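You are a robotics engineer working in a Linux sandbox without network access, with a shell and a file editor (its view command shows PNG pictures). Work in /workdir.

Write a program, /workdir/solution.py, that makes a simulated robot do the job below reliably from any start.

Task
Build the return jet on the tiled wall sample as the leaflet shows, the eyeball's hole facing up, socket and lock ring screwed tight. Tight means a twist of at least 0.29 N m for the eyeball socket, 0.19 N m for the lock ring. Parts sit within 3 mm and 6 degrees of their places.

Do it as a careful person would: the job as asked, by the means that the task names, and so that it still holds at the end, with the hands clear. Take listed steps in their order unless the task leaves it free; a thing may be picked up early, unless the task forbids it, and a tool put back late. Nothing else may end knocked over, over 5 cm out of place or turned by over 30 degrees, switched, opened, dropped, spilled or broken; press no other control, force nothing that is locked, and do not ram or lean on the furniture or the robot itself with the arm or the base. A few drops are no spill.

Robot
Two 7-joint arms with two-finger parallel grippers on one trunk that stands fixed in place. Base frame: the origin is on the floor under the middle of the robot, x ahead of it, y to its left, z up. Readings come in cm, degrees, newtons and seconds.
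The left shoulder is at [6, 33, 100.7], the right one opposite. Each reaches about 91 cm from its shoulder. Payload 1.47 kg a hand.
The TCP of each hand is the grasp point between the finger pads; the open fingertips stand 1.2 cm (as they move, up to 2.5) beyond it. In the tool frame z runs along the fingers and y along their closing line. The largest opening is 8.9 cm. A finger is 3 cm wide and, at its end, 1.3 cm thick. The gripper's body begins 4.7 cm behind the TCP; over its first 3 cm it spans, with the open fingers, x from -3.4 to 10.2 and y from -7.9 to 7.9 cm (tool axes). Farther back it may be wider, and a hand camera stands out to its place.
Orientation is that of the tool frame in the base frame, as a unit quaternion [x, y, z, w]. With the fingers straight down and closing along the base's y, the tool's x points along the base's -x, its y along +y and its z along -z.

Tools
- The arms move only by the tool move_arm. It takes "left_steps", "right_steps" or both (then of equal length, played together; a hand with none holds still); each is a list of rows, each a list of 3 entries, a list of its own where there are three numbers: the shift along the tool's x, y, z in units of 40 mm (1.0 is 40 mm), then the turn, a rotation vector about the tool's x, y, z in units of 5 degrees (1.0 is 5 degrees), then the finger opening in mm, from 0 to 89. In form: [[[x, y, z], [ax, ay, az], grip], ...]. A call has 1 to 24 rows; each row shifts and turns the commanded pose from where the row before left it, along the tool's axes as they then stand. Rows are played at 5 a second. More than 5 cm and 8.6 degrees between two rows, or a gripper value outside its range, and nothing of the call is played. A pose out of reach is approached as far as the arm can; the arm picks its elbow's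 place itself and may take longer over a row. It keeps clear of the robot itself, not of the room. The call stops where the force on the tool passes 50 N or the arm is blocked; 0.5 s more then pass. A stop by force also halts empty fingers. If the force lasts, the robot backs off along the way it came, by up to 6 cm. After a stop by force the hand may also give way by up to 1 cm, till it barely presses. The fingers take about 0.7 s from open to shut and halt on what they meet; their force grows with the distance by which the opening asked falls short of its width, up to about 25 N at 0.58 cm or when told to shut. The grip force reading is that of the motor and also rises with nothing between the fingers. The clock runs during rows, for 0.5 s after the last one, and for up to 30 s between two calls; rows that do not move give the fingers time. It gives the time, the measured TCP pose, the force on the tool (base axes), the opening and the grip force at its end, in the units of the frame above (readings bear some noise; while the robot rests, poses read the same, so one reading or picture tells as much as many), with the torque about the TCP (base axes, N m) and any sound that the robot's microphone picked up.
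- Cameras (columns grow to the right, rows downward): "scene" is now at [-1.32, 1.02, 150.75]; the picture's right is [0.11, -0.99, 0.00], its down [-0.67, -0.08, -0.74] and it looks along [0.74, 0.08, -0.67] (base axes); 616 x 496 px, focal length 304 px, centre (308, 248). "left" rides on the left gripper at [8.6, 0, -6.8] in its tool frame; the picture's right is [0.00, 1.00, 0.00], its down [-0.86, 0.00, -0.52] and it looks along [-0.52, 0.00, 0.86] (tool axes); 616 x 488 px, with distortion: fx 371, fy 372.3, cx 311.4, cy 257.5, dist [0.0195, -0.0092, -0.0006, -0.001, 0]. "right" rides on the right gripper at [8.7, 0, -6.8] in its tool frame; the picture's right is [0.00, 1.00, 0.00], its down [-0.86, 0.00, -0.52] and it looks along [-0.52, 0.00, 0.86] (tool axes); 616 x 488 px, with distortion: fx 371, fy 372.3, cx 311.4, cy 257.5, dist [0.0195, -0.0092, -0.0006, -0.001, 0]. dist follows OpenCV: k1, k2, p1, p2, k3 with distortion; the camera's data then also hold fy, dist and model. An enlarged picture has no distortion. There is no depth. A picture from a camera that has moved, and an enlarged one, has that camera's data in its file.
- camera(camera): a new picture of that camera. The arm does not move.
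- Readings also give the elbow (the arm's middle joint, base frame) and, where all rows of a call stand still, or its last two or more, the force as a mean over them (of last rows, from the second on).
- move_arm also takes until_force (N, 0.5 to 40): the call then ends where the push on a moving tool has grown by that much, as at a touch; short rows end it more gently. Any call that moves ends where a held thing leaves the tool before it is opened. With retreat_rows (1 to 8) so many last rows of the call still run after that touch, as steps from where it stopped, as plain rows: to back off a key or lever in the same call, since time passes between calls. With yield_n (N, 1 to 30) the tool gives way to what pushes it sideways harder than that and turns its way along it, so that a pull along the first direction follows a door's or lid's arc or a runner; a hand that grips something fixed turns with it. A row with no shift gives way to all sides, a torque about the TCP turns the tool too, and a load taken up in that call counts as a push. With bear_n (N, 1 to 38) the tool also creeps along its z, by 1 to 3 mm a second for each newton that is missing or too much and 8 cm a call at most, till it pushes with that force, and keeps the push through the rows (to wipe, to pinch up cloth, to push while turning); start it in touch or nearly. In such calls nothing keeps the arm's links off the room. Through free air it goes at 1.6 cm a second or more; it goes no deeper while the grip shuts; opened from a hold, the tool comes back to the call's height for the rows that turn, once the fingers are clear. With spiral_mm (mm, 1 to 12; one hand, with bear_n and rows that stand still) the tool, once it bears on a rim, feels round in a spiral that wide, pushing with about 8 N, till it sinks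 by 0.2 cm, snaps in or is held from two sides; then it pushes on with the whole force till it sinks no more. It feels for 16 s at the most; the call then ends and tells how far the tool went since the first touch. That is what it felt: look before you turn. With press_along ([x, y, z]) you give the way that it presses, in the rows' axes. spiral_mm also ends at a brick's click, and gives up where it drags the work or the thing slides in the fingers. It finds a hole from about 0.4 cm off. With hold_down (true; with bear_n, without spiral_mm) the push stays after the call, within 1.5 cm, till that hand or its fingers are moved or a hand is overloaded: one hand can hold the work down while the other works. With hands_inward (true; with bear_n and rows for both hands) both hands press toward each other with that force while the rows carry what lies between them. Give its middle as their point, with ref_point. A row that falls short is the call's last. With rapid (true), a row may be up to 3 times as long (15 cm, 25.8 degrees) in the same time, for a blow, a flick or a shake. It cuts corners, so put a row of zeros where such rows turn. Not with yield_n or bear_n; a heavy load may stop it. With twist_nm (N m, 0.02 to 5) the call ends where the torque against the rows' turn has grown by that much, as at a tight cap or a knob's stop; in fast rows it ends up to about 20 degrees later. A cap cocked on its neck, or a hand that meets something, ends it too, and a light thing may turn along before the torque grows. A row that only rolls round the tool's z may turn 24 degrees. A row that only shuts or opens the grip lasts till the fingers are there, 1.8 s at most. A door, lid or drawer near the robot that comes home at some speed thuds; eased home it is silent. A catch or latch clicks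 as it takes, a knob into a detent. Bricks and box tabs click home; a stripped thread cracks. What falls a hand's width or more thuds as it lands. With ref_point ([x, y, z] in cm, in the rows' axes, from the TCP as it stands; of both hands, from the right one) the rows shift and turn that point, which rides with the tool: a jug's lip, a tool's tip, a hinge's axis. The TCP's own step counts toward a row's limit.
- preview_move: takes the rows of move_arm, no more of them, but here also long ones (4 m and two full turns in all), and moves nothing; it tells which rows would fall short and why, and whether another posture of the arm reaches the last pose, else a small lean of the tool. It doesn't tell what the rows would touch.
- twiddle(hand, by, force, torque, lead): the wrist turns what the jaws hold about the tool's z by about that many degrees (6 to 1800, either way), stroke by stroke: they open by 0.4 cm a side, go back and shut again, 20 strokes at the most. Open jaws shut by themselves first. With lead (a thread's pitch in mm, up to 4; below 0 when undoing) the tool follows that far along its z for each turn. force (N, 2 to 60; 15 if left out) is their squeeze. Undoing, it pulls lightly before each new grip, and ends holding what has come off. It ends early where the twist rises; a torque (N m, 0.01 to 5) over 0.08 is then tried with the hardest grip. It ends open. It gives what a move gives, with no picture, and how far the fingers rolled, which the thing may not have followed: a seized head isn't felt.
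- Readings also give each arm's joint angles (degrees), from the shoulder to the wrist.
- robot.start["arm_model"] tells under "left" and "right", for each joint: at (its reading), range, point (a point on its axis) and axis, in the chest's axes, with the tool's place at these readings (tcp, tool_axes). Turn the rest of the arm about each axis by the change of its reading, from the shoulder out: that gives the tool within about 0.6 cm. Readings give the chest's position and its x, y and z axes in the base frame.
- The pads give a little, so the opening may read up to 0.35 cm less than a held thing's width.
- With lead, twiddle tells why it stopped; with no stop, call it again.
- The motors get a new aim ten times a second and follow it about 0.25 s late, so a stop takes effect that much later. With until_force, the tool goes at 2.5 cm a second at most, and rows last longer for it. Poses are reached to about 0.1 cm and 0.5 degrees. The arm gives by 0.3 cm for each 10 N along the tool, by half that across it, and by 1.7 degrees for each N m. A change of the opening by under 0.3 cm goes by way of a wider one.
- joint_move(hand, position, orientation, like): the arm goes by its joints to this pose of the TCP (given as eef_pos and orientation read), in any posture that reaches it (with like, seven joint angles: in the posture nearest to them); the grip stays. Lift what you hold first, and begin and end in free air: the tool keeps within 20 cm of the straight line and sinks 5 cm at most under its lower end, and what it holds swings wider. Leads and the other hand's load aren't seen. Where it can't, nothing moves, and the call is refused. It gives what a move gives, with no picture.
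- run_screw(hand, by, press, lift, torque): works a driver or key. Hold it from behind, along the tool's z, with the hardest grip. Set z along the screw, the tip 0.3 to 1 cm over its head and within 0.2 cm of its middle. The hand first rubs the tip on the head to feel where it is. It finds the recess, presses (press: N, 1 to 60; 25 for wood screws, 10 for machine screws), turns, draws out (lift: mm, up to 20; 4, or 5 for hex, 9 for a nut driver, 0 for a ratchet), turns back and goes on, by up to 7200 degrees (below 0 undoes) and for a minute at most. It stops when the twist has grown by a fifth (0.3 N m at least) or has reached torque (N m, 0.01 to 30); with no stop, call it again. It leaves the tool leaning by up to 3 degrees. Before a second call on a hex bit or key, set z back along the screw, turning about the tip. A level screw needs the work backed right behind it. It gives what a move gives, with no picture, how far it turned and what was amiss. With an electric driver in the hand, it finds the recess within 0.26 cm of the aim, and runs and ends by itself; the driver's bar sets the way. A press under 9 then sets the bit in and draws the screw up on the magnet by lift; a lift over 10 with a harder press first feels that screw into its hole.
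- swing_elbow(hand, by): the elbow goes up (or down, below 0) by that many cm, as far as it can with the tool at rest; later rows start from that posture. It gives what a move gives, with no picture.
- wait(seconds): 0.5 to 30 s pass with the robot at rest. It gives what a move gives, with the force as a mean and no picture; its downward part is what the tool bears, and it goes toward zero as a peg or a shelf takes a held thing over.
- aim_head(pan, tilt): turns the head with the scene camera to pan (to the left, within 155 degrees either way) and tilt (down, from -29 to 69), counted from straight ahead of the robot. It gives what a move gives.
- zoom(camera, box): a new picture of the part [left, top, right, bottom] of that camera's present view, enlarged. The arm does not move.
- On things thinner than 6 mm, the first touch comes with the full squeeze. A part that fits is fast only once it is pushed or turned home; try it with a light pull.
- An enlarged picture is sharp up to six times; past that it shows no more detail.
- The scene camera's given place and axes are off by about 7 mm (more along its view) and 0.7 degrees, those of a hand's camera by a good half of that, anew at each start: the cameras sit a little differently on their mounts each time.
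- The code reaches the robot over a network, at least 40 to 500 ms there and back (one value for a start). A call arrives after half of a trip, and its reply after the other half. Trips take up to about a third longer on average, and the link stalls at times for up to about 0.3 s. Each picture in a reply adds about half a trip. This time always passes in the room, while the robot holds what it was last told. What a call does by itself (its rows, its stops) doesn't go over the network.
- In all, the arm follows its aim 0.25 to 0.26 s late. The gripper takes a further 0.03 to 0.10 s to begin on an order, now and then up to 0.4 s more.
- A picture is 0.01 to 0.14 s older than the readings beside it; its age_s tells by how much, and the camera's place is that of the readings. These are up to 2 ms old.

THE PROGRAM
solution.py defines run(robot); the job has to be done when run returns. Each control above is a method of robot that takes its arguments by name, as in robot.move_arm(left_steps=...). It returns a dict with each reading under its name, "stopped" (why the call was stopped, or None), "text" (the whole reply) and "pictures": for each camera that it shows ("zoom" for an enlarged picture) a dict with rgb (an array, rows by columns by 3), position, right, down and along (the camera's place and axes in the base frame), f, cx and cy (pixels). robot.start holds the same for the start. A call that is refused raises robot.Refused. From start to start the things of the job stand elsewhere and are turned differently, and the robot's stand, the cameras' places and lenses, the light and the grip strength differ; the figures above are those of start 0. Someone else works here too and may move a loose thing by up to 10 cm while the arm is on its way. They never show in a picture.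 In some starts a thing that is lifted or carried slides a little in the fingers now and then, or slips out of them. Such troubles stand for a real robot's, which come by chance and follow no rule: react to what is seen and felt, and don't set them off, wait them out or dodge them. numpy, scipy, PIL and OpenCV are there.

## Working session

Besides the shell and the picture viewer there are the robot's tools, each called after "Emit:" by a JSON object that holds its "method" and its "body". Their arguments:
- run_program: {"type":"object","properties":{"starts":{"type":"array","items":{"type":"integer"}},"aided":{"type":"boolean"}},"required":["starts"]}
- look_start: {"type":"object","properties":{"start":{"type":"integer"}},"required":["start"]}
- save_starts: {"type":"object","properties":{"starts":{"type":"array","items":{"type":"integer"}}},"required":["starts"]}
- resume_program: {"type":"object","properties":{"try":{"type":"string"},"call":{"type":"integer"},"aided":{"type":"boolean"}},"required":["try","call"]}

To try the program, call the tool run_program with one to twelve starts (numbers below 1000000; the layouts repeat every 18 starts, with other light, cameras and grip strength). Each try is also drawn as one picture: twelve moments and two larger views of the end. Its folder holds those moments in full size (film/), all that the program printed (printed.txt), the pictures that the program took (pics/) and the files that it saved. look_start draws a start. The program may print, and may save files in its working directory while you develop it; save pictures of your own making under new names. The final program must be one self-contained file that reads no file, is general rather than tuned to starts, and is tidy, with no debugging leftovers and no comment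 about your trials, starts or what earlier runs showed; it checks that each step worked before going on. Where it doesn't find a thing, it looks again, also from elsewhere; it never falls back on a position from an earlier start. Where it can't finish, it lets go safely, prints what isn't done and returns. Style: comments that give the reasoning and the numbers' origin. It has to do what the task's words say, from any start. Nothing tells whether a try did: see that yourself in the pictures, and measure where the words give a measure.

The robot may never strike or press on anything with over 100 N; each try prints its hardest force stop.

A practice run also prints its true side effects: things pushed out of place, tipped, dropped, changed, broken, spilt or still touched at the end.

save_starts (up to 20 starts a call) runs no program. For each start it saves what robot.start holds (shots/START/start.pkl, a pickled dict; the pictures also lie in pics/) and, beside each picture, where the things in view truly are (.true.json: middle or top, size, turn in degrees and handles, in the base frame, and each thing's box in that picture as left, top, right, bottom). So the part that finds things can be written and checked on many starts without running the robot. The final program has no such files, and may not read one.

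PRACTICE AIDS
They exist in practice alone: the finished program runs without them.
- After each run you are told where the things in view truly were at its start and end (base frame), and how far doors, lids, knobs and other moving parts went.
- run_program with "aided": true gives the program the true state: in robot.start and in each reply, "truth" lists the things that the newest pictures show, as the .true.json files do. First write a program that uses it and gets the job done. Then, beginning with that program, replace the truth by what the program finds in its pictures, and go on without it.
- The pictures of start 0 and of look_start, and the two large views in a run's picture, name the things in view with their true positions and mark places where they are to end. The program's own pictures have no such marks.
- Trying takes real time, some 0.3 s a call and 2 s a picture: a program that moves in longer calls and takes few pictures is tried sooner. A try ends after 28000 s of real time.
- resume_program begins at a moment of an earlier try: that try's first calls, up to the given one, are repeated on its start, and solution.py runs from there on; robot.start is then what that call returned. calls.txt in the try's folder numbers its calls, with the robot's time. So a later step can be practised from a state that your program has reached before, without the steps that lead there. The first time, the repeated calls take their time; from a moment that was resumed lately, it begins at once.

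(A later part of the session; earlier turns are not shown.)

```bash
cd /workdir/dev; cat p2_see.py p3_find.py; cat dbg.py; cat sh.sh lg.sh
```

```text
# ---------------------------------------------------------------- pictures and outline fitting

def tip_depth(gap):
    """How far the fingertips stand beyond the TCP: each swings on a 5.5 cm link (checked by touch)."""
    return np.sqrt(5.5 ** 2 - (gap / 2 - 0.9) ** 2) - 2.98


class View:
    """One picture with its camera.  mount corrects the camera's stated place: a shift and a turn
    in its own axes.  hand is (TCP, tool axes, opening) where fingers reach into the picture."""

    def __init__(self, picture, mount=np.zeros(6), hand=None):
        self.rgb = np.asarray(picture["rgb"])
        self.size = np.array(self.rgb.shape[1::-1])
        self.f = picture["f"]
        self.centre = np.array([picture["cx"], picture["cy"]]) - 0.5
        self.stated = (np.asarray(picture["position"], float),
                       np.array([picture[k] for k in ("right", "down", "along")], float).T)
        self.hand = hand
        self.smooth = cv2.GaussianBlur(self.rgb.astype(np.float32), (0, 0), 1.0)
        self.remount(mount)

    def remount(self, mount):
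        place, axes = self.stated
        self.eye, self.axes = place + axes @ mount[:3], axes @ rot(mount[3:])

    def project(self, points):
        q = (points - self.eye) @ self.axes
        return self.centre + self.f * q[..., :2] / np.maximum(q[..., 2:], 1e-3)

    def ray(self, pixel):
        return unit(self.axes @ np.append((np.asarray(pixel) - self.centre) / self.f, 1))

    def at_level(self, pixel, z):
        ray = self.ray(pixel)
        return self.eye + ray * (z - self.eye[2]) / ray[2]

    def scale(self, point):
        """Pixels to the cm at that point."""
        return self.f / max((point - self.eye) @ self.axes[:, 2], 1.0)

    def sample(self, pixels):
        pixels = pixels.astype(np.float32)
        return cv2.remap(self.smooth, pixels[..., 0], pixels[..., 1], cv2.INTER_LINEAR,
                         borderMode=cv2.BORDER_REPLICATE)

    def sees(self, points, solids=()):
        """Which points are in the frame, behind neither a finger nor one of the (shape, pose) solids."""
        pixels = self.project(points)
        seen = ((pixels > 3) & (pixels < self.size - 4)).all(axis=1)
        if self.hand is not None:
            tcp, tool, gap = self.hand
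            start, way = (points - tcp) @ tool, (self.eye - points) @ tool + 1e-9
            for side in (-1, 1):
                for length, thickness in ((0.0, 1.4), (3.0, 3.5)):
                    a = (np.array([-1.6, side * (gap / 2 - 0.05), -6]) - start) / way
                    b = (np.array([1.6, side * (gap / 2 + thickness), tip_depth(gap) + 0.1 - length]) - start) / way
                    seen &= np.minimum(a, b).max(axis=1) > np.minimum(np.maximum(a, b).min(axis=1), 1)
        for shape, pose in solids:
            if seen.any():
                seen[seen] = ~shape.hides(pose, points[seen], self.eye)
        return seen

    def outline(self, shape, pose, others=(), spacing=0.22):
        """The visible outline: points in space, their pixels, and unit normals in the picture."""
        points, tangents = shape.outline(pose, self.eye, spacing)
        seen = self.sees(points, [(shape, pose), *others])
        points, tangents = points[seen], tangents[seen]
        pixels = self.project(points)
        along = unit(self.project(points + 0.01 * tangents) - pixels)
        return points, pixels, along[:, ::-1] * [1, -1]

    def skin(self, shape, pose, others=()):
        """Pixels spread over the visible surface."""
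        points = shape.skin(pose)
        return self.project(points[self.sees(points, [(shape, pose), *others])])

    def edges(self, pixels, normals, reach):
        """For each pixel, the offset to the best edge across it within reach, and that edge's
        contrast in grey levels per pixel, less any contrast that runs the other way."""
        offsets = np.arange(-np.ceil(reach) - 1, np.ceil(reach) + 1.1, 0.5)
        line = pixels[:, None] + normals[:, None] * offsets[:, None]
        aside = normals[:, None, ::-1] * [1, -1]
        before, after = self.sample(line - aside), self.sample(line + aside)
        colours = (before + after) / 2
        slope = np.linalg.norm(colours[:, 2:] - colours[:, :-2], axis=-1)
        a, b, c, offsets = slope[:, :-2], slope[:, 1:-1], slope[:, 2:], offsets[2:-2]
        contrast = np.where((b >= a) & (b >= c), b - np.linalg.norm(after - before, axis=-1)[:, 2:-2] / 2, 0)
        best = np.arange(len(pixels)), (np.sqrt(contrast.clip(0)) * np.exp(-(offsets / reach) ** 2)).argmax(axis=1)
        between = 0.25 * (a - c)[best] / np.minimum((a - 2 * b + c)[best], -1e-6)
        return offsets[best[1]] + between.clip(-0.25, 0.25), contrast[best]

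    def edge_maps(self, shrink):
        """Edge strength across each of 12 directions in the shrunk picture, saturating at 1."""
        small = cv2.resize(self.smooth, None, fx=shrink, fy=shrink, interpolation=cv2.INTER_AREA)
        gx, gy = (cv2.Sobel(small, cv2.CV_32F, *d, scale=1 / 8) for d in ((1, 0), (0, 1)))
        across = [np.linalg.norm(gx * np.cos(a) + gy * np.sin(a), axis=-1) for a in np.arange(12) * np.pi / 12]
        clean = [np.maximum(across[k] - 2 * across[(k + 6) % 12], 0) for k in range(12)]
        return [cv2.GaussianBlur((m / (m + 5)).astype(np.float32), (0, 0), 0.8) for m in clean]


# match is the share of the visible outline that lies on an edge in the picture.  merit also counts
# its length: a pose that explains more edges is better, such as the face ring with its chamfers up.
Fit = namedtuple("Fit", "pose match merit", defaults=(0.0, 0.0))
FAINT = 1.5     # grey levels per pixel; weaker edges are not told from the cameras' grain


def refine(view, shape, pose, others=(), level=None):
    """Pull the outline onto the nearest edges.  With level, the part stays upright at that height."""
    free = [0, 1] if level is not None else [0, 1, 2, 3, 4]
    scale = view.scale(shape.middle(pose))
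    for reach in (0.16, 0.12, 0.08, 0.06, 0.04, 0.04):
        reach = max(reach * scale, 2.0)
        points, pixels, normals = view.outline(shape, pose, others)
        if len(points) < 25:
            return Fit(pose)
        offsets, contrast = view.edges(pixels, normals, reach)
        middle, frame = shape.middle(pose), rot(swing(UP, pose.axis))
        motions = [*np.eye(3), *(np.cross(frame[:, k], points - middle) * np.pi / 180 for k in (0, 1))]
        slopes = np.stack([((view.project(points + 0.01 * motions[k]) - pixels) * normals).sum(axis=1) * 100
                           for k in free], axis=1)
        step = np.zeros(5)
        for _ in range(5):
            weight = contrast.clip(0, 4 * FAINT) / (4 * FAINT) / (1 + (3 * (slopes @ step[free] - offsets) / reach) ** 2)
            damping = np.diag(np.array([1, 1, 1, 0.01, 0.01])[free])
            step[free] = np.linalg.solve((slopes.T * weight) @ slopes + damping, (slopes.T * weight) @ offsets)
        pose = shape.posed(middle + step[:3], rot(frame[:, :2] @ step[3:]) @ pose.axis)
    on_edge = (contrast > FAINT) & (abs(slopes @ step[free] - offsets) < max(0.03 * scale, 1.0))
    return Fit(pose, float(on_edge.mean()), float(np.sum(on_edge - 0.4)))


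def leanings(axis, *tilts):
    """The axis leant by each of the tilts, all round, some 25 degrees apart and six ways at least."""
    frame = rot(swing(UP, axis))
    return [frame @ rot(heading(way) * tilt) @ UP for tilt in tilts
            for way in np.linspace(0, 360, max(6, round(15 * np.sin(np.radians(tilt)))), endpoint=False)]


def fits(view, shape, guesses, slack, others=(), upright=False, coloured=None):
    """Slide each guessed pose up to slack cm over the picture, then refine the best few.
    coloured marks the pixels that have the part's colour, which tells it from clutter."""
    scale = view.scale(shape.middle(guesses[0]))
    shrink = min(1.0, 13 / scale)
    border = int(slack * scale * shrink) + 2
    maps = [np.pad(m, border) for m in view.edge_maps(shrink)]
    if coloured is not None:
        coloured = np.pad(cv2.resize(np.float32(coloured), None, fx=shrink, fy=shrink), border)

    def slide(guess, reach):
        margin = int(reach * scale * shrink) + 1

        def sum_round(pixels, images):
            corners = np.round((pixels + 0.5) * shrink - 0.5).astype(int) + border - margin
            return sum(image[v:v + 2 * margin + 1, u:u + 2 * margin + 1] for (u, v), image in zip(corners, images))

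        _, pixels, normals = view.outline(shape, guess, others, spacing=0.35)
        if len(pixels) < 15:
            return 0.0, guess
        bins = np.round(np.arctan2(normals[:, 1], normals[:, 0]) * 12 / np.pi).astype(int) % 12
        total = sum_round(pixels, [maps[k] for k in bins]) / (len(pixels) + 20)
        if coloured is not None:
            skin = view.skin(shape, guess, others)
            total *= 0.1 + sum_round(skin, repeat(coloured)) / (len(skin) + 2)
        v, u = np.unravel_index(total.argmax(), total.shape)
        middle = shape.middle(guess)
        pixel = view.project(middle) + (np.array([u, v]) - margin) / shrink
        if upright or reach > 1.5:
            middle = view.at_level(pixel, middle[2])
        else:
            middle = view.eye + view.ray(pixel) * np.linalg.norm(middle - view.eye)
        return total.max(), shape.posed(middle, guess.axis)

    def climb(pose):
        """Guesses from all round are up to 17 degrees off, too far for refining: close in first."""
        for tilt in (12, 8, 4):
            middle = shape.middle(pose)
            near = [shape.posed(middle, axis) for axis in (pose.axis, *leanings(pose.axis, tilt))]
            near += [Pose(pose.foot + (middle - view.eye) * tilt * k / 300, pose.axis) for k in (-1, 1)]
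            pose = max((slide(guess, min(slack, 0.6)) for guess in near), key=lambda entry: entry[0])[1]
        return pose

    ranked = [pose for _, pose in sorted((slide(guess, slack) for guess in guesses), key=lambda entry: -entry[0])]
    best = map(climb, ranked[:6]) if len(ranked) > 30 else ranked[:3]
    return [refine(view, shape, pose, others, pose.foot[2] if upright else None) for pose in best]


def fit(*arguments, **options):
    return max(fits(*arguments, **options), key=lambda found: found.match)


def sighting(view, pose):
    """The fitting's clear edges in a view: (view, points on the fitting, their pixels, normals)."""
    points, pixels, normals = view.outline(FITTING, pose)
    offsets, contrast = view.edges(pixels, normals, 2.0)
    good = contrast > 2 * FAINT
    local = (points - pose.foot) @ rot(swing(UP, pose.axis))
    return view, local[good], (pixels + normals * offsets[:, None])[good], normals[good]


def calibrate(sightings, foot, felt):
    """Camera mount and the fitting's foot that agree with all sightings of it.

    The hand is turned and leant between them, which tells a shift of the camera from a shift of
    the fitting.  felt says that the foot's height is known by touch.  Returns the mount, the foot
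    and the median distance of outline from edge.
    """
    def misses(x):
        out = []
        for view, local, edges, normals in sightings:
            view.remount(x[:6])
            out.append(((view.project(local + x[6:]) - edges) * normals).sum(axis=1) / view.scale(foot))
        return np.concatenate(out)

    def errors(x):
        # The arm's own error of about 0.03 cm is common to the some 300 edges of a view, so each
        # counts as if good to 0.3; the mounts are said to be off by about 0.4 cm and degrees.
        return np.r_[misses(x) / 0.3, x[:6] / 0.4, (x[8] - foot[2]) / (0.01 if felt else 10)]

    x = least_squares(errors, np.r_[np.zeros(6), foot]).x
    return x[:6], x[6:], float(np.median(abs(misses(x))))


# ---------------------------------------------------------------- finding things by colour

def tones(rgb):
    """Logarithms of green, red / green and blue / green; the 6 damps the grain in the dark."""
    red, green, blue = np.moveaxis(np.log(np.asarray(rgb, np.float32) + 6), -1, 0)
    return np.stack([green, red - green, blue - green], axis=-1)


WOOD = np.array([4.9, 0.2, -0.35])      # the bench's tones in average light


def wood_tones(view):
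    """The bench's own tones in this picture, which give the light and the camera's colour cast."""
    all_tones = tones(view.smooth[::4, ::4]).reshape(-1, 3)
    warm = (abs(all_tones - WOOD) < [0.9, 0.15, 0.2]).all(axis=1)
    return np.median(all_tones[warm], axis=0) if warm.mean() > 0.1 else WOOD


def has_colour(colour, rgb, wood):
    """Against the wood, (red, blue) is about (-0.14, 0.25) for white, grey and black, (-0.43, 0.82)
    for the navy rings and (-0.6, 0.45) for the tiles; black is a third as bright as the wood."""
    light, red, blue = np.moveaxis(tones(rgb) - wood, -1, 0)
    if colour == "wood":
        return (blue < 0.14) & (red > -0.1)
    if colour == "navy":
        return (blue > 0.5) & (blue + red > 0.15)
    if colour == "tiles":
        return (red < -0.35) & (blue > 0.2) & (blue + red < 0.15)
    darkest, brightest = {"black": (-9, -0.5), "grey": (-1.2, 0.3), "white": (-0.6, 9)}[colour]
    return (0.14 < blue) & (blue < 0.5) & (-0.35 < red) & (red < -0.04) & (darkest < light) & (light < brightest)


def spots(view, shape, wood, level, jet, jet_radius):
    """Up to four patches of the part's colour and size, best first: (pixel, whether wood is round it).
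    The circle round the point jet is left out, since what is there may have the same colour."""
    radius = shape.radius * view.scale(view.at_level(view.centre, level))
    span = np.arange(-int(1.4 * radius), int(1.4 * radius) + 1)
    distance = np.hypot(*np.meshgrid(span, span)) / radius
    disc, around = distance < 1, (distance > 1.1) & (distance < 1.4)
    counted = np.ones(view.rgb.shape[:2], np.float32)
    cv2.circle(counted, tuple(int(c) for c in view.project(jet)), int(jet_radius * view.scale(jet)), 0, -1)

    def share(colour, area):
        kernel = area / area.sum()
        return (cv2.filter2D(has_colour(colour, view.smooth, wood) * counted, -1, kernel)
                / np.maximum(cv2.filter2D(counted, -1, kernel), 0.6))

    score, wooden = share(shape.colour, disc) - share(shape.colour, around), share("wood", around)
    found = []
    while len(found) < 4 and score.max() > 0.22:
        row, column = np.unravel_index(score.argmax(), score.shape)
        cv2.circle(score, (int(column), int(row)), int(2 * radius), 0, -1)
        if view.sees(view.at_level((column, row), level)[None])[0]:
            found.append(((column, row), wooden[row, column] > 0.3))
    return found


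def tile_patch(view):
    """The middle of the tiles; their 19.2 cm square gives the distance.  None if they are not seen."""
    mask = has_colour("tiles", view.rgb, WOOD).astype(np.uint8)
    mask = cv2.morphologyEx(mask, cv2.MORPH_CLOSE, np.ones((5, 5), np.uint8))
    patches = cv2.findContours(mask, cv2.RETR_EXTERNAL, cv2.CHAIN_APPROX_SIMPLE)[0]
    for patch in sorted(patches, key=cv2.contourArea, reverse=True)[:2]:
        corners = np.array([view.at_level(pixel, view.eye[2] - 70)[:2] for pixel in patch[:, 0]], np.float32)
        middle, sides, _ = cv2.minAreaRect(corners)
        if cv2.contourArea(patch) > 600 and min(sides) > 0.8 * max(sides):
            return view.eye + (np.array([*middle, view.eye[2] - 70]) - view.eye) * 19.2 / np.mean(sides)
    return None


def line_bearing(view, centre, inner, outer, fold):
    """Bearing of the straight lines on a level ring round centre: fold 2 if parallel, 4 if a grid."""
    x, y = np.meshgrid(*[np.arange(-outer, outer, 0.08)] * 2)
    points = centre + np.stack([x, y, 0 * x], axis=-1)
    along_y, along_x = np.gradient(view.sample(view.project(points))[..., 0])
    use = (np.hypot(x, y) >= inner) & (np.hypot(x, y) < outer) & view.sees(points.reshape(-1, 3)).reshape(x.shape)
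    slopes = (along_x + 1j * along_y)[use]
    return float(np.degrees(np.angle(np.sum(abs(slopes) ** 2 * np.exp(1j * fold * np.angle(slopes))))) / fold + 90)


# ======== development wrapper
import time as _time
np.set_printoptions(suppress=True,precision=2,linewidth=220)
_LOG=open('log.txt','w')
_S=dict(n=0,t=0,truth={},k=0)
def _log(*a):
    print('%4d %6.1f'%(_S['n'],_S['t']),*a,file=_LOG,flush=True)
class _Proxy:
    def __init__(s,r): s._r=r; s.start=r.start; s.Refused=r.Refused
    def __getattr__(s,n):
        f=getattr(s._r,n)
        def g(**k):
            _S['n']+=1
            r=f(**k); _S['t']=r.get('time',_S['t'])
            if 'truth' in r and r.get('pictures'): _S['truth']={t['name']:t for t in r['truth']}
            e=r.get('right_elbow')
            if e and (e[1]<-43 and abs(e[1]-_S.get('e',0))>2 or n=='swing_elbow'): _S['e']=e[1]; _log('    elbow',n,e,r['right_joint angles'])
            if r.get('stopped'): _log('    stop',n,r['stopped'][:110])
            if n=='twiddle': _log('    twiddle',k['by'],k['torque'],'rolled',r.get('fingers rolled'),r[k['hand']+'_eef_pos'])
            return r
        return g
def _tr(shape):
    t=_S['truth'].get(shape.name)
    return '' if not t else 'TRUE %s z%s tilt %s'%(t['centre'],t['foot_top_z'],t['tilt'])
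def _ps(shape,p): return 'mid %s foot z %.2f tilt %.1f'%(shape.middle(p),p.foot[2],angle(p.axis,UP))
_fit0=fits
def fits(view,shape,guesses,*a,**k):
    F=_fit0(view,shape,guesses,*a,**k); f=max(F,key=lambda f:f.match)
    if f.match>0.45: _log('      fit',shape.name,'n%d %.2f'%(len(guesses),f.match),_ps(shape,f.pose),_tr(shape))
    else: _log('      low',shape.name,'n%d %.2f'%(len(guesses),f.match))
    return F
def _wrap(name):
    f=getattr(Job,name)
    def g(self,*a,**k):
        a0=getattr(getattr(a[0],'shape',None),'name','') if a and isinstance(a[0],Step) else ''
        if name not in ('choose_grip','see_held','reach_round','start_thread'): _log(name,a0,self.arm.name)
        r=f(self,*a,**k); A=self.arm
        if name=='choose_grip':
            ro,le=A.angles(r[0],r[1]); _log('    grip',r[0],'roll %.0f lean %.1f room %.2f'%(ro,np.linalg.norm(le),r[2]))
        if name=='see_held': _log('    held',self.held.foot,'skew %.1f gap %.2f'%(angle(self.held.axis,-UP),A.gap))
        if name=='reach_round': _log('    reached',A.tcp-a[2])
        if name=='start_thread': _log('   ',name,self.carried().foot-self.foot,A.reply[A.name+'_wrist_force'])
        if name=='calibrate': _log('    mount',A.mount,'foot',self.foot,'square %.0f'%self.square)
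        return r
    setattr(Job,name,g)
for _n in 'find_fitting calibrate survey search approach choose_grip reach_round pick see_held set_down insert nudge wipe_upright start_thread screw recover'.split():
    if hasattr(Job,_n): _wrap(_n)
import pickle as _pk
_inst=Job.install
def _install(self,step):
    _pk.dump(dict(n=_S['n'],arm=self.arm.name,foot=self.foot,square=self.square,rest=self.rest,places={k.name:tuple(v) for k,v in self.places.items()},
        fitted={k.name:v for k,v in self.fitted.items()},arms=[(a.mount,a.wood,a.opening) for a in self.arms]),open('state%d.pkl'%STEPS.index(step),'wb'))
    _log('=== install',step.shape.name); _inst(self,step)
Job.install=_install
def _load(robot,path):
    S0=_pk.load(open('/workdir/shots/%d/start.pkl'%(int(path.split('_start')[1].split('/')[0])%18),'rb'))
    robot.start=dict(robot.wait(seconds=0.5)); robot.start.setdefault('arm_model',S0['arm_model'])
    robot.start['pictures']={n:robot.camera(camera=n)['pictures'][n] for n in ('left','right')}
    D=_pk.load(open(path,'rb')); N={p.name:p for p in PARTS}; j=Job(robot)
    j.foot,j.square,j.rest=D['foot'],D['square'],D['rest']; j.places={N[k]:Pose(*v) for k,v in D['places'].items()}; j.fitted={N[k]:v for k,v in D['fitted'].items()}
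    for a,(m,w,o) in zip(j.arms,D['arms']): a.mount,a.wood,a.opening=m,w,o
    j.arm=[a for a in j.arms if a.name==D['arm']][0]; return j
_init=Trouble.__init__
def _ti(self,*a): _log('!! TROUBLE',*a); _init(self,*a)
Trouble.__init__=_ti
_run=run
_lg=Job.let_go
def _let(self,step,pose): _log('    letgo',step.shape.middle(self.carried())-self.foot-UP*step.shape.height/2); _lg(self,step,pose)
Job.let_go=_let
def run(robot):
    t=_time.process_time(); P=_Proxy(robot); _run(P); P.aim_head(pan=0,tilt=45); P.camera(camera='scene')
    _log('FINAL',' | '.join(_tr(p)[5:] for p in PARTS)); _log('END cpu %.0f'%(_time.process_time()-t))
#!/bin/bash
# short log
/workdir/dev/lg.sh $1 "$2" 900 | grep -v "held \[\|survey\|approach\| grip\|insert\|twiddle 50\|TROUBLE dropped\|start_thread" | awk '$2=="fit"{ if($1!=c||$5>m){ if($1!=c&&b!="")print b; b=$0;m=$5;c=$1}; next} {if(b!="")print b; b="";c="";print}' | sed 's/mid \[[^]]*\] //; s/ fit / /; s/TRUE/T/' | cut -c1-90 | head -${3:-60}
#!/bin/bash
# lg.sh dir from-pattern nlines
awk -v p="$2" '$0~p{f=1} f' /workdir/runs/$1/log.txt | grep -v "stop twiddle\|force on the tool changed\| low \|reached\|fit wall\|find_fitting\|search \|recover " | sed 's/  */ /g; s/eyeball socket/sock/; s/jet eyeball/ball/; s/wall fitting/fitg/; s/rubber gasket/gask/; s/ ring//; s/foot z [0-9.]* //; s/ z\[[^]]*\]//; s/^ \([0-9]*\) [0-9.]* /\1 /; s/ right$//; s/ left$//' | cut -c1-150 | head -${3:-40}
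```

```bash
cd /workdir/runs; for d in 027_*; do echo "== $d"; grep "FINAL\|END cpu\|TROUBLE" $d/log.txt | cut -c1-330; grep "twiddle 50" $d/log.txt | awk '{printf "%s/%s ", $5,$7} END {print ""}'; cat $d/printed.txt | head -20; done
```

```text
== 027_start19
 143  314.3 !! TROUBLE the jet eyeball is not where it was
 246  546.5 FINAL [65.6, -0.1, 78.5] z[78.3, 78.7] tilt 0 | [65.6, 0.0, 79.2] z[78.7, 79.8] tilt 0 | [65.6, 0.0, 79.6] z[77.4, 81.8] tilt 0 | [65.6, 0.0, 81.9] z[80.5, 83.4] tilt 0 | [65.6, 0.0, 82.0] z[80.9, 83.2] tilt 0
 246  546.5 END cpu 61
0.45/10.0 0.45/1.0 0.45/1.0 0.34/2.0 0.34/2.0 
The rubber gasket is in place.
The face ring is in place.
The eyeball socket is in place.
Looking again: the jet eyeball is not where it was.
The jet eyeball is in place.
The lock ring is in place.
== 027_start23
 227  521.5 FINAL [65.5, -0.1, 78.5] z[78.3, 78.7] tilt 0 | [65.5, 0.0, 79.2] z[78.7, 79.8] tilt 0 | [65.5, 0.0, 79.6] z[77.4, 81.8] tilt 0 | [65.5, 0.0, 81.9] z[80.4, 83.4] tilt 1 | [65.5, 0.0, 82.0] z[80.9, 83.2] tilt 0
 227  521.5 END cpu 51
0.45/1.0 0.45/1.0 0.34/11.0 0.34/2.0 0.34/2.0 
The rubber gasket is in place.
The face ring is in place.
The eyeball socket is in place.
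The jet eyeball is in place.
The lock ring is in place.
== 027_start24
 233  552.0 FINAL [65.5, -0.1, 78.5] z[78.3, 78.7] tilt 0 | [65.5, -0.1, 79.2] z[78.7, 79.8] tilt 0 | [65.5, 0.0, 79.6] z[77.4, 81.8] tilt 0 | [65.5, 0.0, 81.9] z[80.4, 83.4] tilt 1 | [65.5, 0.0, 82.0] z[80.9, 83.2] tilt 0
 233  552.0 END cpu 41
0.45/50.0 0.38/50.0 0.33/50.0 0.45/11.0 0.45/1.0 0.45/1.0 0.34/1.0 0.34/1.0 
The rubber gasket is in place.
The face ring is in place.
The eyeball socket is in place.
The jet eyeball is in place.
The lock ring is in place.
== 027_start27
 264  679.8 FINAL [65.5, -0.1, 78.5] z[78.3, 78.7] tilt 0 | [65.4, 0.1, 79.2] z[78.7, 79.8] tilt 0 | [65.5, 0.0, 79.6] z[77.4, 81.8] tilt 0 | [65.5, 0.0, 82.0] z[80.4, 83.5] tilt 2 | [65.5, 0.0, 82.0] z[80.9, 83.2] tilt 0
 264  679.8 END cpu 49
0.45/50.0 0.38/50.0 0.33/50.0 0.45/2.0 0.45/50.0 0.38/0.0 0.38/0.0 0.34/1.0 0.34/1.0 
The rubber gasket is in place.
The face ring is in place.
The eyeball socket is in place.
The jet eyeball is in place.
The lock ring is in place.
== 027_start30
 235  522.7 FINAL [65.4, -0.1, 78.5] z[78.3, 78.7] tilt 0 | [65.4, 0.0, 79.2] z[78.7, 79.8] tilt 0 | [65.5, 0.0, 79.6] z[77.4, 81.8] tilt 0 | [65.5, 0.0, 81.9] z[80.4, 83.5] tilt 2 | [65.5, 0.0, 82.0] z[80.9, 83.2] tilt 0
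 235  522.7 END cpu 48
0.45/1.0 0.45/1.0 0.34/2.0 0.34/1.0 
The rubber gasket is in place.
The face ring is in place.
The eyeball socket is in place.
The jet eyeball is in place.
The lock ring is in place.
== 027_start33
 205  496.0 FINAL [65.5, -0.1, 78.5] z[78.3, 78.7] tilt 0 | [65.6, -0.1, 79.2] z[78.7, 79.8] tilt 0 | [65.5, 0.0, 79.6] z[77.4, 81.8] tilt 0 | [65.5, 0.0, 81.9] z[80.4, 83.4] tilt 1 | [65.5, 0.0, 82.0] z[80.9, 83.2] tilt 0
 205  496.0 END cpu 43
0.45/1.0 0.45/1.0 0.34/2.0 0.34/2.0 
The rubber gasket is in place.
The face ring is in place.
The eyeball socket is in place.
The jet eyeball is in place.
The lock ring is in place.
```

```bash
cd /workdir/runs; for d in 027_start24 027_start27; do echo "== $d"; awk '/=== install eyeball socket/{f=1} /=== install jet eyeball/{f=0} f' $d/log.txt | grep -v " low \|fit wall\|reached" | sed 's/  */ /g' | cut -c1-170 | tail -45; done
```

```text
== 027_start24
 97 154.7 === install eyeball socket
 97 154.7 approach eyeball socket left
 100 161.7 grip [ 59.84 -18.7 78.65] roll 0 lean 0.0 room 1.32
 103 167.4 fit eyeball socket n1 0.93 mid [ 59.88 -18.63 76.26] foot z 74.07 tilt 0.1 TRUE [59.8, -18.7, 76.2] z[74.0, 78.4] tilt 0
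 103 167.4 pick eyeball socket right
 103 167.4 grip [ 59.84 -18.64 78.67] roll 0 lean 0.0 room 1.32
 111 180.5 fit eyeball socket n1 0.90 mid [ 59.92 -18.68 82.28] foot z 80.09 tilt 0.1 TRUE [59.9, -18.7, 82.3] z[80.1, 84.5] tilt 0
 111 180.5 held [ 0.07 -0. 4.63] skew 0.3 gap 5.67
 111 180.5 insert eyeball socket right
 116 190.3 fit eyeball socket n1 0.95 mid [65.62 0.23 83.36] foot z 81.17 tilt 0.5 TRUE [65.6, 0.2, 83.3] z[81.1, 85.5] tilt 0
 116 190.3 held [-0.01 0. 4.62] skew 0.1 gap 5.58
 121 195.0 fit eyeball socket n1 0.92 mid [65.6 -0.1 81.11] foot z 78.92 tilt 0.1 TRUE [65.6, -0.1, 81.1] z[78.9, 83.3] tilt 0
 121 195.0 held [0. 0. 4.67] skew 0.3 gap 5.58
 122 197.3 stop move_arm stopped in row 7 (right hand): the force on the tool changed by as much as was asked; the commanded pose now l
 124 206.2 start_thread [-0.04 -0.01 -0.43] [-5.6, -2.9, 5.2]
 124 206.2 letgo [-0.05 -0. -0.43]
 125 207.7 approach eyeball socket right
 125 207.7 grip [65.55 0.01 82.77] roll 150 lean 0.3 room 1.21
 127 210.5 fit eyeball socket n1 0.88 mid [65.57 -0.01 80.11] foot z 77.92 tilt 0.2 TRUE [65.5, 0.0, 80.1] z[77.9, 82.3] tilt 0
 127 210.5 screw eyeball socket right
 134 275.9 stop twiddle the twist at the wrist rose to the torque asked for
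 134 275.9 twiddle 934.2780160976881 0.1 rolled 615.0 [65.49, -0.02, 82.24]
 135 282.0 twiddle 50 0.45 rolled 50.0 [65.5, 0.0, 82.21]
 136 287.9 twiddle 50 0.38 rolled 50.0 [65.51, -0.01, 82.18]
 137 294.0 twiddle 50 0.33 rolled 50.0 [65.53, -0.02, 82.16]
 137 294.0 approach eyeball socket right
 137 294.0 grip [65.58 -0. 82.07] roll 0 lean 0.0 room 0.53
 141 301.6 fit eyeball socket n1 0.87 mid [65.55 0.02 79.64] foot z 77.45 tilt 0.1 TRUE [65.5, 0.0, 79.6] z[77.4, 81.8] tilt 0
 141 301.6 screw eyeball socket right
 147 323.7 stop twiddle the twist at the wrist rose to the torque asked for
 147 323.7 twiddle 257.80430138145545 0.1 rolled 12.0 [65.58, 0.06, 82.16]
 148 335.2 stop twiddle the twist at the wrist rose to the torque asked for
 148 335.2 twiddle 50 0.45 rolled 11.0 [65.6, 0.04, 82.18]
 149 346.8 stop twiddle the twist at the wrist rose to the torque asked for
 149 346.8 twiddle 50 0.45 rolled 1.0 [65.62, 0.05, 82.19]
 150 358.0 stop twiddle the twist at the wrist rose to the torque asked for
 150 358.0 twiddle 50 0.45 rolled 1.0 [65.61, 0.04, 82.2]
 150 358.0 approach eyeball socket right
 150 358.0 grip [65.55 0.01 82.07] roll -25 lean 0.0 room 0.53
 152 360.1 fit eyeball socket n1 0.89 mid [65.55 0.02 79.65] foot z 77.46 tilt 0.1 TRUE [65.5, 0.0, 79.6] z[77.4, 81.8] tilt 0
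 152 360.1 fit eyeball socket n1 0.45 mid [65.78 0.32 78.8 ] foot z 80.99 tilt 178.7 TRUE [65.5, 0.0, 79.6] z[77.4, 81.8] tilt 0
== 027_start27
 102 191.9 === install eyeball socket
 102 191.9 approach eyeball socket left
 105 201.6 grip [ 62.05 -21.49 78.69] roll -0 lean 0.0 room 3.94
 108 207.8 fit eyeball socket n1 0.93 mid [ 62.08 -21.52 76.28] foot z 74.09 tilt 0.4 TRUE [62.0, -21.5, 76.2] z[74.0, 78.4] tilt 0
 108 207.8 pick eyeball socket right
 108 207.8 grip [ 61.98 -21.54 78.63] roll -0 lean 0.0 room 3.99
 115 222.3 fit eyeball socket n1 0.90 mid [ 61.92 -21.52 82.11] foot z 79.92 tilt 0.3 TRUE [61.9, -21.5, 82.0] z[79.8, 84.2] tilt 0
 115 222.3 held [ 0.12 -0. 4.81] skew 0.2 gap 5.63
 115 222.3 insert eyeball socket right
 121 235.4 fit eyeball socket n1 0.89 mid [65.56 -0.04 83.28] foot z 81.09 tilt 0.4 TRUE [65.6, 0.0, 83.2] z[81.0, 85.4] tilt 0
 121 235.4 held [ 0.11 -0.04 4.76] skew 0.1 gap 5.63
 126 241.6 fit eyeball socket n1 0.87 mid [65.49 -0.02 81.03] foot z 78.84 tilt 0.6 TRUE [65.5, 0.0, 81.0] z[78.7, 83.2] tilt 1
 126 241.6 held [ 0.09 -0. 4.81] skew 0.2 gap 5.63
 127 244.5 stop move_arm stopped in row 6 (right hand): the force on the tool changed by as much as was asked; the commanded pose now l
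 129 254.1 start_thread [-0.01 -0.02 -0.32] [-6.1, -3.5, 3.5]
 129 254.1 letgo [-0.02 -0.03 -0.32]
 130 255.8 approach eyeball socket right
 130 255.8 grip [65.49 -0.01 82.73] roll 100 lean 0.4 room 1.20
 134 261.6 fit eyeball socket n1 0.85 mid [65.48 -0.02 80.13] foot z 77.94 tilt 0.3 TRUE [65.5, 0.0, 80.1] z[77.9, 82.3] tilt 0
 134 261.6 fit eyeball socket n1 0.47 mid [65.43 0.12 80.22] foot z 82.41 tilt 179.8 TRUE [65.5, 0.0, 80.1] z[77.9, 82.3] tilt 0
 134 261.6 screw eyeball socket right
 140 324.3 stop twiddle the twist at the wrist rose to the torque asked for
 140 324.3 twiddle 1020.0644454059908 0.1 rolled 623.0 [65.47, -0.01, 82.21]
 141 330.7 twiddle 50 0.45 rolled 50.0 [65.48, 0.01, 82.19]
 142 337.1 twiddle 50 0.38 rolled 50.0 [65.43, 0.01, 82.17]
 143 343.5 twiddle 50 0.33 rolled 50.0 [65.51, -0.0, 82.17]
 143 343.5 approach eyeball socket right
 143 343.5 grip [65.47 0.01 82.03] roll 0 lean 0.0 room 0.53
 147 352.3 fit eyeball socket n1 0.82 mid [65.52 0.02 79.69] foot z 77.50 tilt 0.4 TRUE [65.5, 0.0, 79.6] z[77.4, 81.8] tilt 0
 147 352.3 screw eyeball socket right
 156 379.0 stop twiddle the twist at the wrist rose to the torque asked for
 156 379.0 twiddle 390.3505511775538 0.1 rolled 9.0 [65.51, 0.02, 82.15]
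 157 391.1 stop twiddle the twist at the wrist rose to the torque asked for
 157 391.1 twiddle 50 0.45 rolled 2.0 [65.5, 0.04, 82.15]
 158 398.5 twiddle 50 0.45 rolled 50.0 [65.53, 0.03, 82.16]
 159 410.2 stop twiddle the twist at the wrist rose to the torque asked for
 159 410.2 twiddle 50 0.38 rolled 0.0 [65.5, 0.03, 82.18]
 160 421.9 stop twiddle the twist at the wrist rose to the torque asked for
 160 421.9 twiddle 50 0.38 rolled 0.0 [65.48, 0.02, 82.22]
 160 421.9 approach eyeball socket right
 160 421.9 grip [65.48 -0. 82.03] roll 9 lean 0.0 room 0.53
 162 424.4 fit eyeball socket n1 0.78 mid [65.52 0. 79.66] foot z 77.47 tilt 0.4 TRUE [65.5, 0.0, 79.6] z[77.4, 81.8] tilt 0
```

```bash
cd /workdir/runs; ls 027_start24 027_start24/film; sed -n 132,152p 027_start24/calls.txt | cut -c1-400; echo; sed -n 138,162p 027_start27/calls.txt | cut -c1-300; cat /workdir/mont.py
```

```text
027_start24:
calls.txt
film
film.png
log.txt
pics
printed.txt
solution.py
state0.pkl
state1.pkl
state2.pkl
state3.pkl
state4.pkl

027_start24/film:
00_0s.png
01_23s.png
02_50s.png
03_74s.png
04_98s.png
05_126s.png
06_152s.png
07_190s.png
08_294s.png
09_378s.png
10_470s.png
11_552s.png
132 223.4 s move_arm
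133 224.3 s move_arm
134 275.9 s twiddle
135 282.0 s twiddle
136 287.9 s twiddle
137 294.0 s twiddle
138 295.9 s move_arm
139 300.8 s move_arm
140 301.6 s move_arm
141 301.8 s zoom
142 304.8 s move_arm
143 305.8 s move_arm
144 308.2 s move_arm
145 310.9 s move_arm
146 311.7 s move_arm
147 323.7 s twiddle
148 335.2 s twiddle
149 346.8 s twiddle
150 358.0 s twiddle
151 360.1 s move_arm
152 360.3 s zoom

138 274.0 s move_arm
139 275.1 s move_arm
140 324.3 s twiddle
141 330.7 s twiddle
142 337.1 s twiddle
143 343.5 s twiddle
144 345.8 s move_arm
145 351.1 s move_arm
146 352.3 s move_arm
147 352.7 s zoom
148 356.2 s move_arm
149 357.3 s move_arm
150 359.2 s move_arm
151 360.4 s move_arm
152 361.5 s move_arm
153 362.7 s move_arm
154 365.7 s move_arm
155 366.9 s move_arm
156 379.0 s twiddle
157 391.1 s twiddle
158 398.5 s twiddle
159 410.2 s twiddle
160 421.9 s twiddle
161 424.4 s move_arm
162 424.8 s zoom
import sys
from PIL import Image, ImageDraw
def mont(out, files, cols=2, scale=1.0):
    ims=[Image.open(f).convert('RGB') for f in files]
    w=int(max(i.width for i in ims)*scale); h=int(max(i.height for i in ims)*scale)
    rows=(len(ims)+cols-1)//cols
    M=Image.new('RGB',(w*cols,h*rows))
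    for k,(i,f) in enumerate(zip(ims,files)):
        i=i.resize((int(i.width*scale),int(i.height*scale)),Image.LANCZOS)
        ImageDraw.Draw(i).text((3,3),'/'.join(f.split('/')[-3:]),fill=(255,255,0))
        M.paste(i,((k%cols)*w,(k//cols)*h))
    M.save(out)
if __name__=='__main__':
    mont(sys.argv[1],sys.argv[4:],int(sys.argv[2]),float(sys.argv[3]))
```

```bash
cd /workdir/runs; for d in 0{14,15,16,17,18,19,2[0-7]}_*; do [ -f $d/log.txt ] && echo "$d: $(grep '    twiddle [0-9-]' $d/log.txt | awk '{printf "%d@%s/%d ", $4,$5,$7}')"; done | cut -c1-260
```

```text
017_start7: 
018_start7: 919@0.1/774 50@0.45/1 50@0.45/1 
019_start0: 986@0.1/774 50@0.45/1 50@0.45/1 
019_start10: 955@0.1/775 50@0.45/1 50@0.45/1 
019_start4: 929@0.1/765 50@0.45/1 50@0.45/0 
019_start7: 957@0.1/774 50@0.45/1 50@0.45/1 
020_start4: 
021_start4: 
022_start2: 
022_start7: 859@0.1/774 50@0.45/1 50@0.45/1 748@0.1/541 50@0.34/2 50@0.34/2 
023_start0: 908@0.1/773 50@0.45/11 50@0.45/1 50@0.45/1 694@0.1/541 50@0.34/1 50@0.34/1 
023_start8: 
024_start2: 
024_start8: 967@0.1/774 50@0.45/1 50@0.45/1 
025_start11: 1004@0.1/764 50@0.45/1 50@0.45/0 836@0.1/541 50@0.34/2 50@0.34/1 
025_start17: 933@0.1/773 50@0.45/0 50@0.45/0 706@0.1/541 50@0.34/2 50@0.34/2 
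026_start13: 856@0.1/773 50@0.45/1 50@0.45/1 682@0.1/541 50@0.34/1 50@0.34/1 -180@0.7/-180 271@0.1/153 50@0.34/1 50@0.34/1 
026_start3: 958@0.1/774 50@0.45/10 50@0.45/1 50@0.45/1 773@0.1/541 50@0.34/2 50@0.34/0 -180@0.7/-180 359@0.1/159 50@0.34/2 50@0.34/1 
027_start19: 918@0.1/792 50@0.45/10 50@0.45/1 50@0.45/1 699@0.1/541 50@0.34/2 50@0.34/2 
027_start23: 931@0.1/773 50@0.45/1 50@0.45/1 845@0.1/542 50@0.34/11 50@0.34/2 50@0.34/2 
027_start24: 934@0.1/615 50@0.45/50 50@0.38/50 50@0.33/50 257@0.1/12 50@0.45/11 50@0.45/1 50@0.45/1 513@0.1/284 50@0.34/1 50@0.34/1 
027_start27: 1020@0.1/623 50@0.45/50 50@0.38/50 50@0.33/50 390@0.1/9 50@0.45/2 50@0.45/50 50@0.38/0 50@0.38/0 637@0.1/258 50@0.34/1 50@0.34/1 
027_start30: 856@0.1/774 50@0.45/1 50@0.45/1 668@0.1/541 50@0.34/2 50@0.34/1 
027_start33: 881@0.1/773 50@0.45/1 50@0.45/1 723@0.1/541 50@0.34/2 50@0.34/2 
```

```bash
cd /workdir/runs; for d in 027_start24 027_start27; do echo "== $d"; awk '/=== install lock ring/{f=1} f' $d/log.txt | grep -v " low \|fit wall\|reached\|held\| grip" | sed 's/  */ /g' | cut -c1-130 | tail -26|head -22; done; python3 /workdir/mont.py /workdir/tmp/a.png 3 0.6 027_start24/film/{07,08,09}* 027_start27/film/{07,08,09}*
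```

```text
== 027_start24
 188 417.4 fit lock ring n1 0.87 mid [ 69.86 -27.89 81.12] foot z 80.02 tilt 0.4 TRUE [69.9, -27.9, 81.1] z[80.0, 82.3] tilt 0
 188 417.4 insert lock ring right
 193 428.8 fit lock ring n1 0.84 mid [65.61 0.02 85.49] foot z 84.39 tilt 0.2 TRUE [65.5, 0.0, 85.5] z[84.3, 86.7] tilt 1
 195 431.0 fit lock ring n1 0.78 mid [65.53 -0.02 83.3 ] foot z 82.20 tilt 0.2 TRUE [65.5, -0.1, 83.3] z[82.1, 84.5] tilt 1
 196 433.4 stop move_arm stopped in row 7 (right hand): the force on the tool changed by as much as was asked; the commanded pose 
 198 442.3 start_thread [-0.05 0.03 2.94] [-4.9, -0.9, 2.8]
 198 442.3 letgo [-0.05 0.03 2.94]
 199 443.8 approach lock ring right
 201 445.6 fit lock ring n1 0.81 mid [65.59 0.01 82.44] foot z 81.34 tilt 0.3 TRUE [65.5, 0.0, 82.4] z[81.2, 83.5] tilt 0
 201 445.6 screw lock ring right
 213 474.4 start_thread [-0.09 0.01 2.85] [-4.7, -2.9, 3.8]
 213 474.4 letgo [-0.09 0.01 2.85]
 214 475.9 approach lock ring right
 218 484.4 fit lock ring n1 0.87 mid [65.57 -0.02 82.21] foot z 81.11 tilt 0.1 TRUE [65.5, 0.0, 82.2] z[81.1, 83.3] tilt 0
 218 484.4 screw lock ring right
 224 519.4 stop twiddle the twist at the wrist rose to the torque asked for
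 224 519.4 twiddle 513.4354640101753 0.1 rolled 284.0 [65.51, -0.09, 83.58]
 225 531.7 stop twiddle the twist at the wrist rose to the torque asked for
 225 531.7 twiddle 50 0.34 rolled 1.0 [65.5, -0.07, 83.59]
 226 543.3 stop twiddle the twist at the wrist rose to the torque asked for
 226 543.3 twiddle 50 0.34 rolled 1.0 [65.5, -0.07, 83.61]
 226 543.3 approach lock ring right
== 027_start27
 213 527.4 insert lock ring right
 217 537.4 fit lock ring n1 0.74 mid [65.44 0.02 85.6 ] foot z 84.50 tilt 0.5 TRUE [65.4, 0.0, 85.6] z[84.4, 86.7] tilt 1
 217 537.4 fit lock ring n22 0.74 mid [65.44 0.02 85.6 ] foot z 84.50 tilt 0.5 TRUE [65.4, 0.0, 85.6] z[84.4, 86.7] tilt 1
 222 544.0 fit lock ring n1 0.77 mid [65.49 -0.09 83.27] foot z 82.17 tilt 0.5 TRUE [65.5, -0.1, 83.2] z[82.1, 84.4] tilt 0
 223 547.1 stop move_arm stopped in row 7 (right hand): the force on the tool changed by as much as was asked; the commanded pose 
 225 556.6 start_thread [ 0.07 -0.03 3.05] [-2.0, -0.9, 4.7]
 225 556.6 letgo [ 0.07 -0.02 3.05]
 226 558.4 approach lock ring right
 230 565.0 fit lock ring n1 0.81 mid [65.46 0.01 82.42] foot z 81.32 tilt 0.4 TRUE [65.5, 0.0, 82.4] z[81.2, 83.5] tilt 0
 230 565.0 screw lock ring right
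 240 593.6 start_thread [ 0.02 -0.03 2.89] [-3.1, -1.2, 5.5]
 240 593.6 letgo [ 0.02 -0.03 2.89]
 241 595.4 approach lock ring right
 245 602.2 fit lock ring n1 0.83 mid [65.45 -0.02 82.24] foot z 81.14 tilt 0.5 TRUE [65.5, 0.0, 82.2] z[81.1, 83.3] tilt 0
 245 602.2 screw lock ring right
 255 645.2 stop twiddle the twist at the wrist rose to the torque asked for
 255 645.2 twiddle 637.8355185112218 0.1 rolled 258.0 [65.54, 0.03, 83.43]
 256 657.5 stop twiddle the twist at the wrist rose to the torque asked for
 256 657.5 twiddle 50 0.34 rolled 1.0 [65.55, 0.02, 83.45]
 257 669.5 stop twiddle the twist at the wrist rose to the torque asked for
 257 669.5 twiddle 50 0.34 rolled 1.0 [65.56, 0.02, 83.48]
 257 669.5 approach lock ring right
```

View /workdir/tmp/a.png

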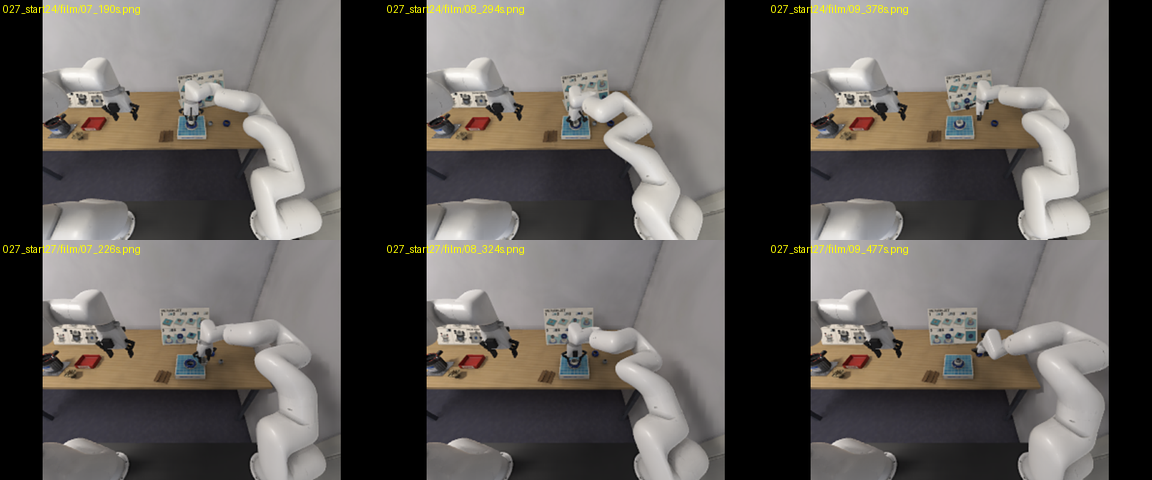

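```bash
cd /workdir/runs; for d in 02[5-7]_*; do echo "$d $(awk '/=== install lock ring/{f=1} f' $d/log.txt | grep "jet eyeball n" | sed 's/  */ /g; s/mid \[[^]]*\]//; s/TRUE.*tilt/T/' | tail -1)"; done; echo; cat /workdir/dev/x4.py; awk 'length>120{print FILENAME": "FNR": "length}' /workdir/dev/p[1-5]_*.py
```

```text
025_start11 
025_start17  310 667.2 fit jet eyeball n82 0.81  foot z 80.39 tilt 0.9 T 0
026_start13  266 643.9 fit jet eyeball n82 0.85  foot z 83.38 tilt 179.5 T 0
026_start3  225 536.2 fit jet eyeball n82 0.80  foot z 83.39 tilt 179.7 T 0
027_start19  242 539.3 fit jet eyeball n19 0.95  foot z 80.47 tilt 0.4 T 0
027_start23  223 512.8 fit jet eyeball n19 0.80  foot z 80.48 tilt 1.0 T 1
027_start24  229 545.3 fit jet eyeball n19 0.99  foot z 80.46 tilt 1.5 T 1
027_start27  260 671.8 fit jet eyeball n19 0.90  foot z 80.55 tilt 2.4 T 2
027_start30  231 516.7 fit jet eyeball n19 0.87  foot z 80.43 tilt 2.3 T 2
027_start33  201 489.6 fit jet eyeball n19 0.93  foot z 80.42 tilt 1.2 T 1

# the ball is let in tilted and accepted so, to try the final check
_hold=Job.holding
def _h(self,step,level,roll):
    if step.shape is EYEBALL:
        tool=self.arm.pitched(self.foot,0,_T)
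        return self.foot + UP * (level + step.shape.height / 2) - tool @ step.shape.middle(self.held), tool
    return _hold(self,step,level,roll)
Job.holding=_h
_ri=Job.roll_to_insert
Job.roll_to_insert=lambda s,st: 0 if st.shape is EYEBALL else _ri(s,st)
class _Skip(Exception): pass
_w=Job.wipe_upright
def _wi(self,step,pose):
    if LOCK_RING not in self.fitted: raise _Skip
    _w(self,step,pose)
Job.wipe_upright=_wi
_i2=Job.install
def _in(self,step):
    try: _i2(self,step)
    except _Skip: del self.places[EYEBALL]; self.fitted[EYEBALL]=step.seat; _log('#### SKIPPED')
Job.install=_in
_run4=run
def run(robot):
    global _T
    _T=20 if robot.start['left_eef_pos'][0]>44 else 11
    _run4(robot)
/workdir/dev/p2_see.py: 126: 121
/workdir/dev/p5_job.py: 221: 126
/workdir/dev/p5_job.py: 477: 126
```

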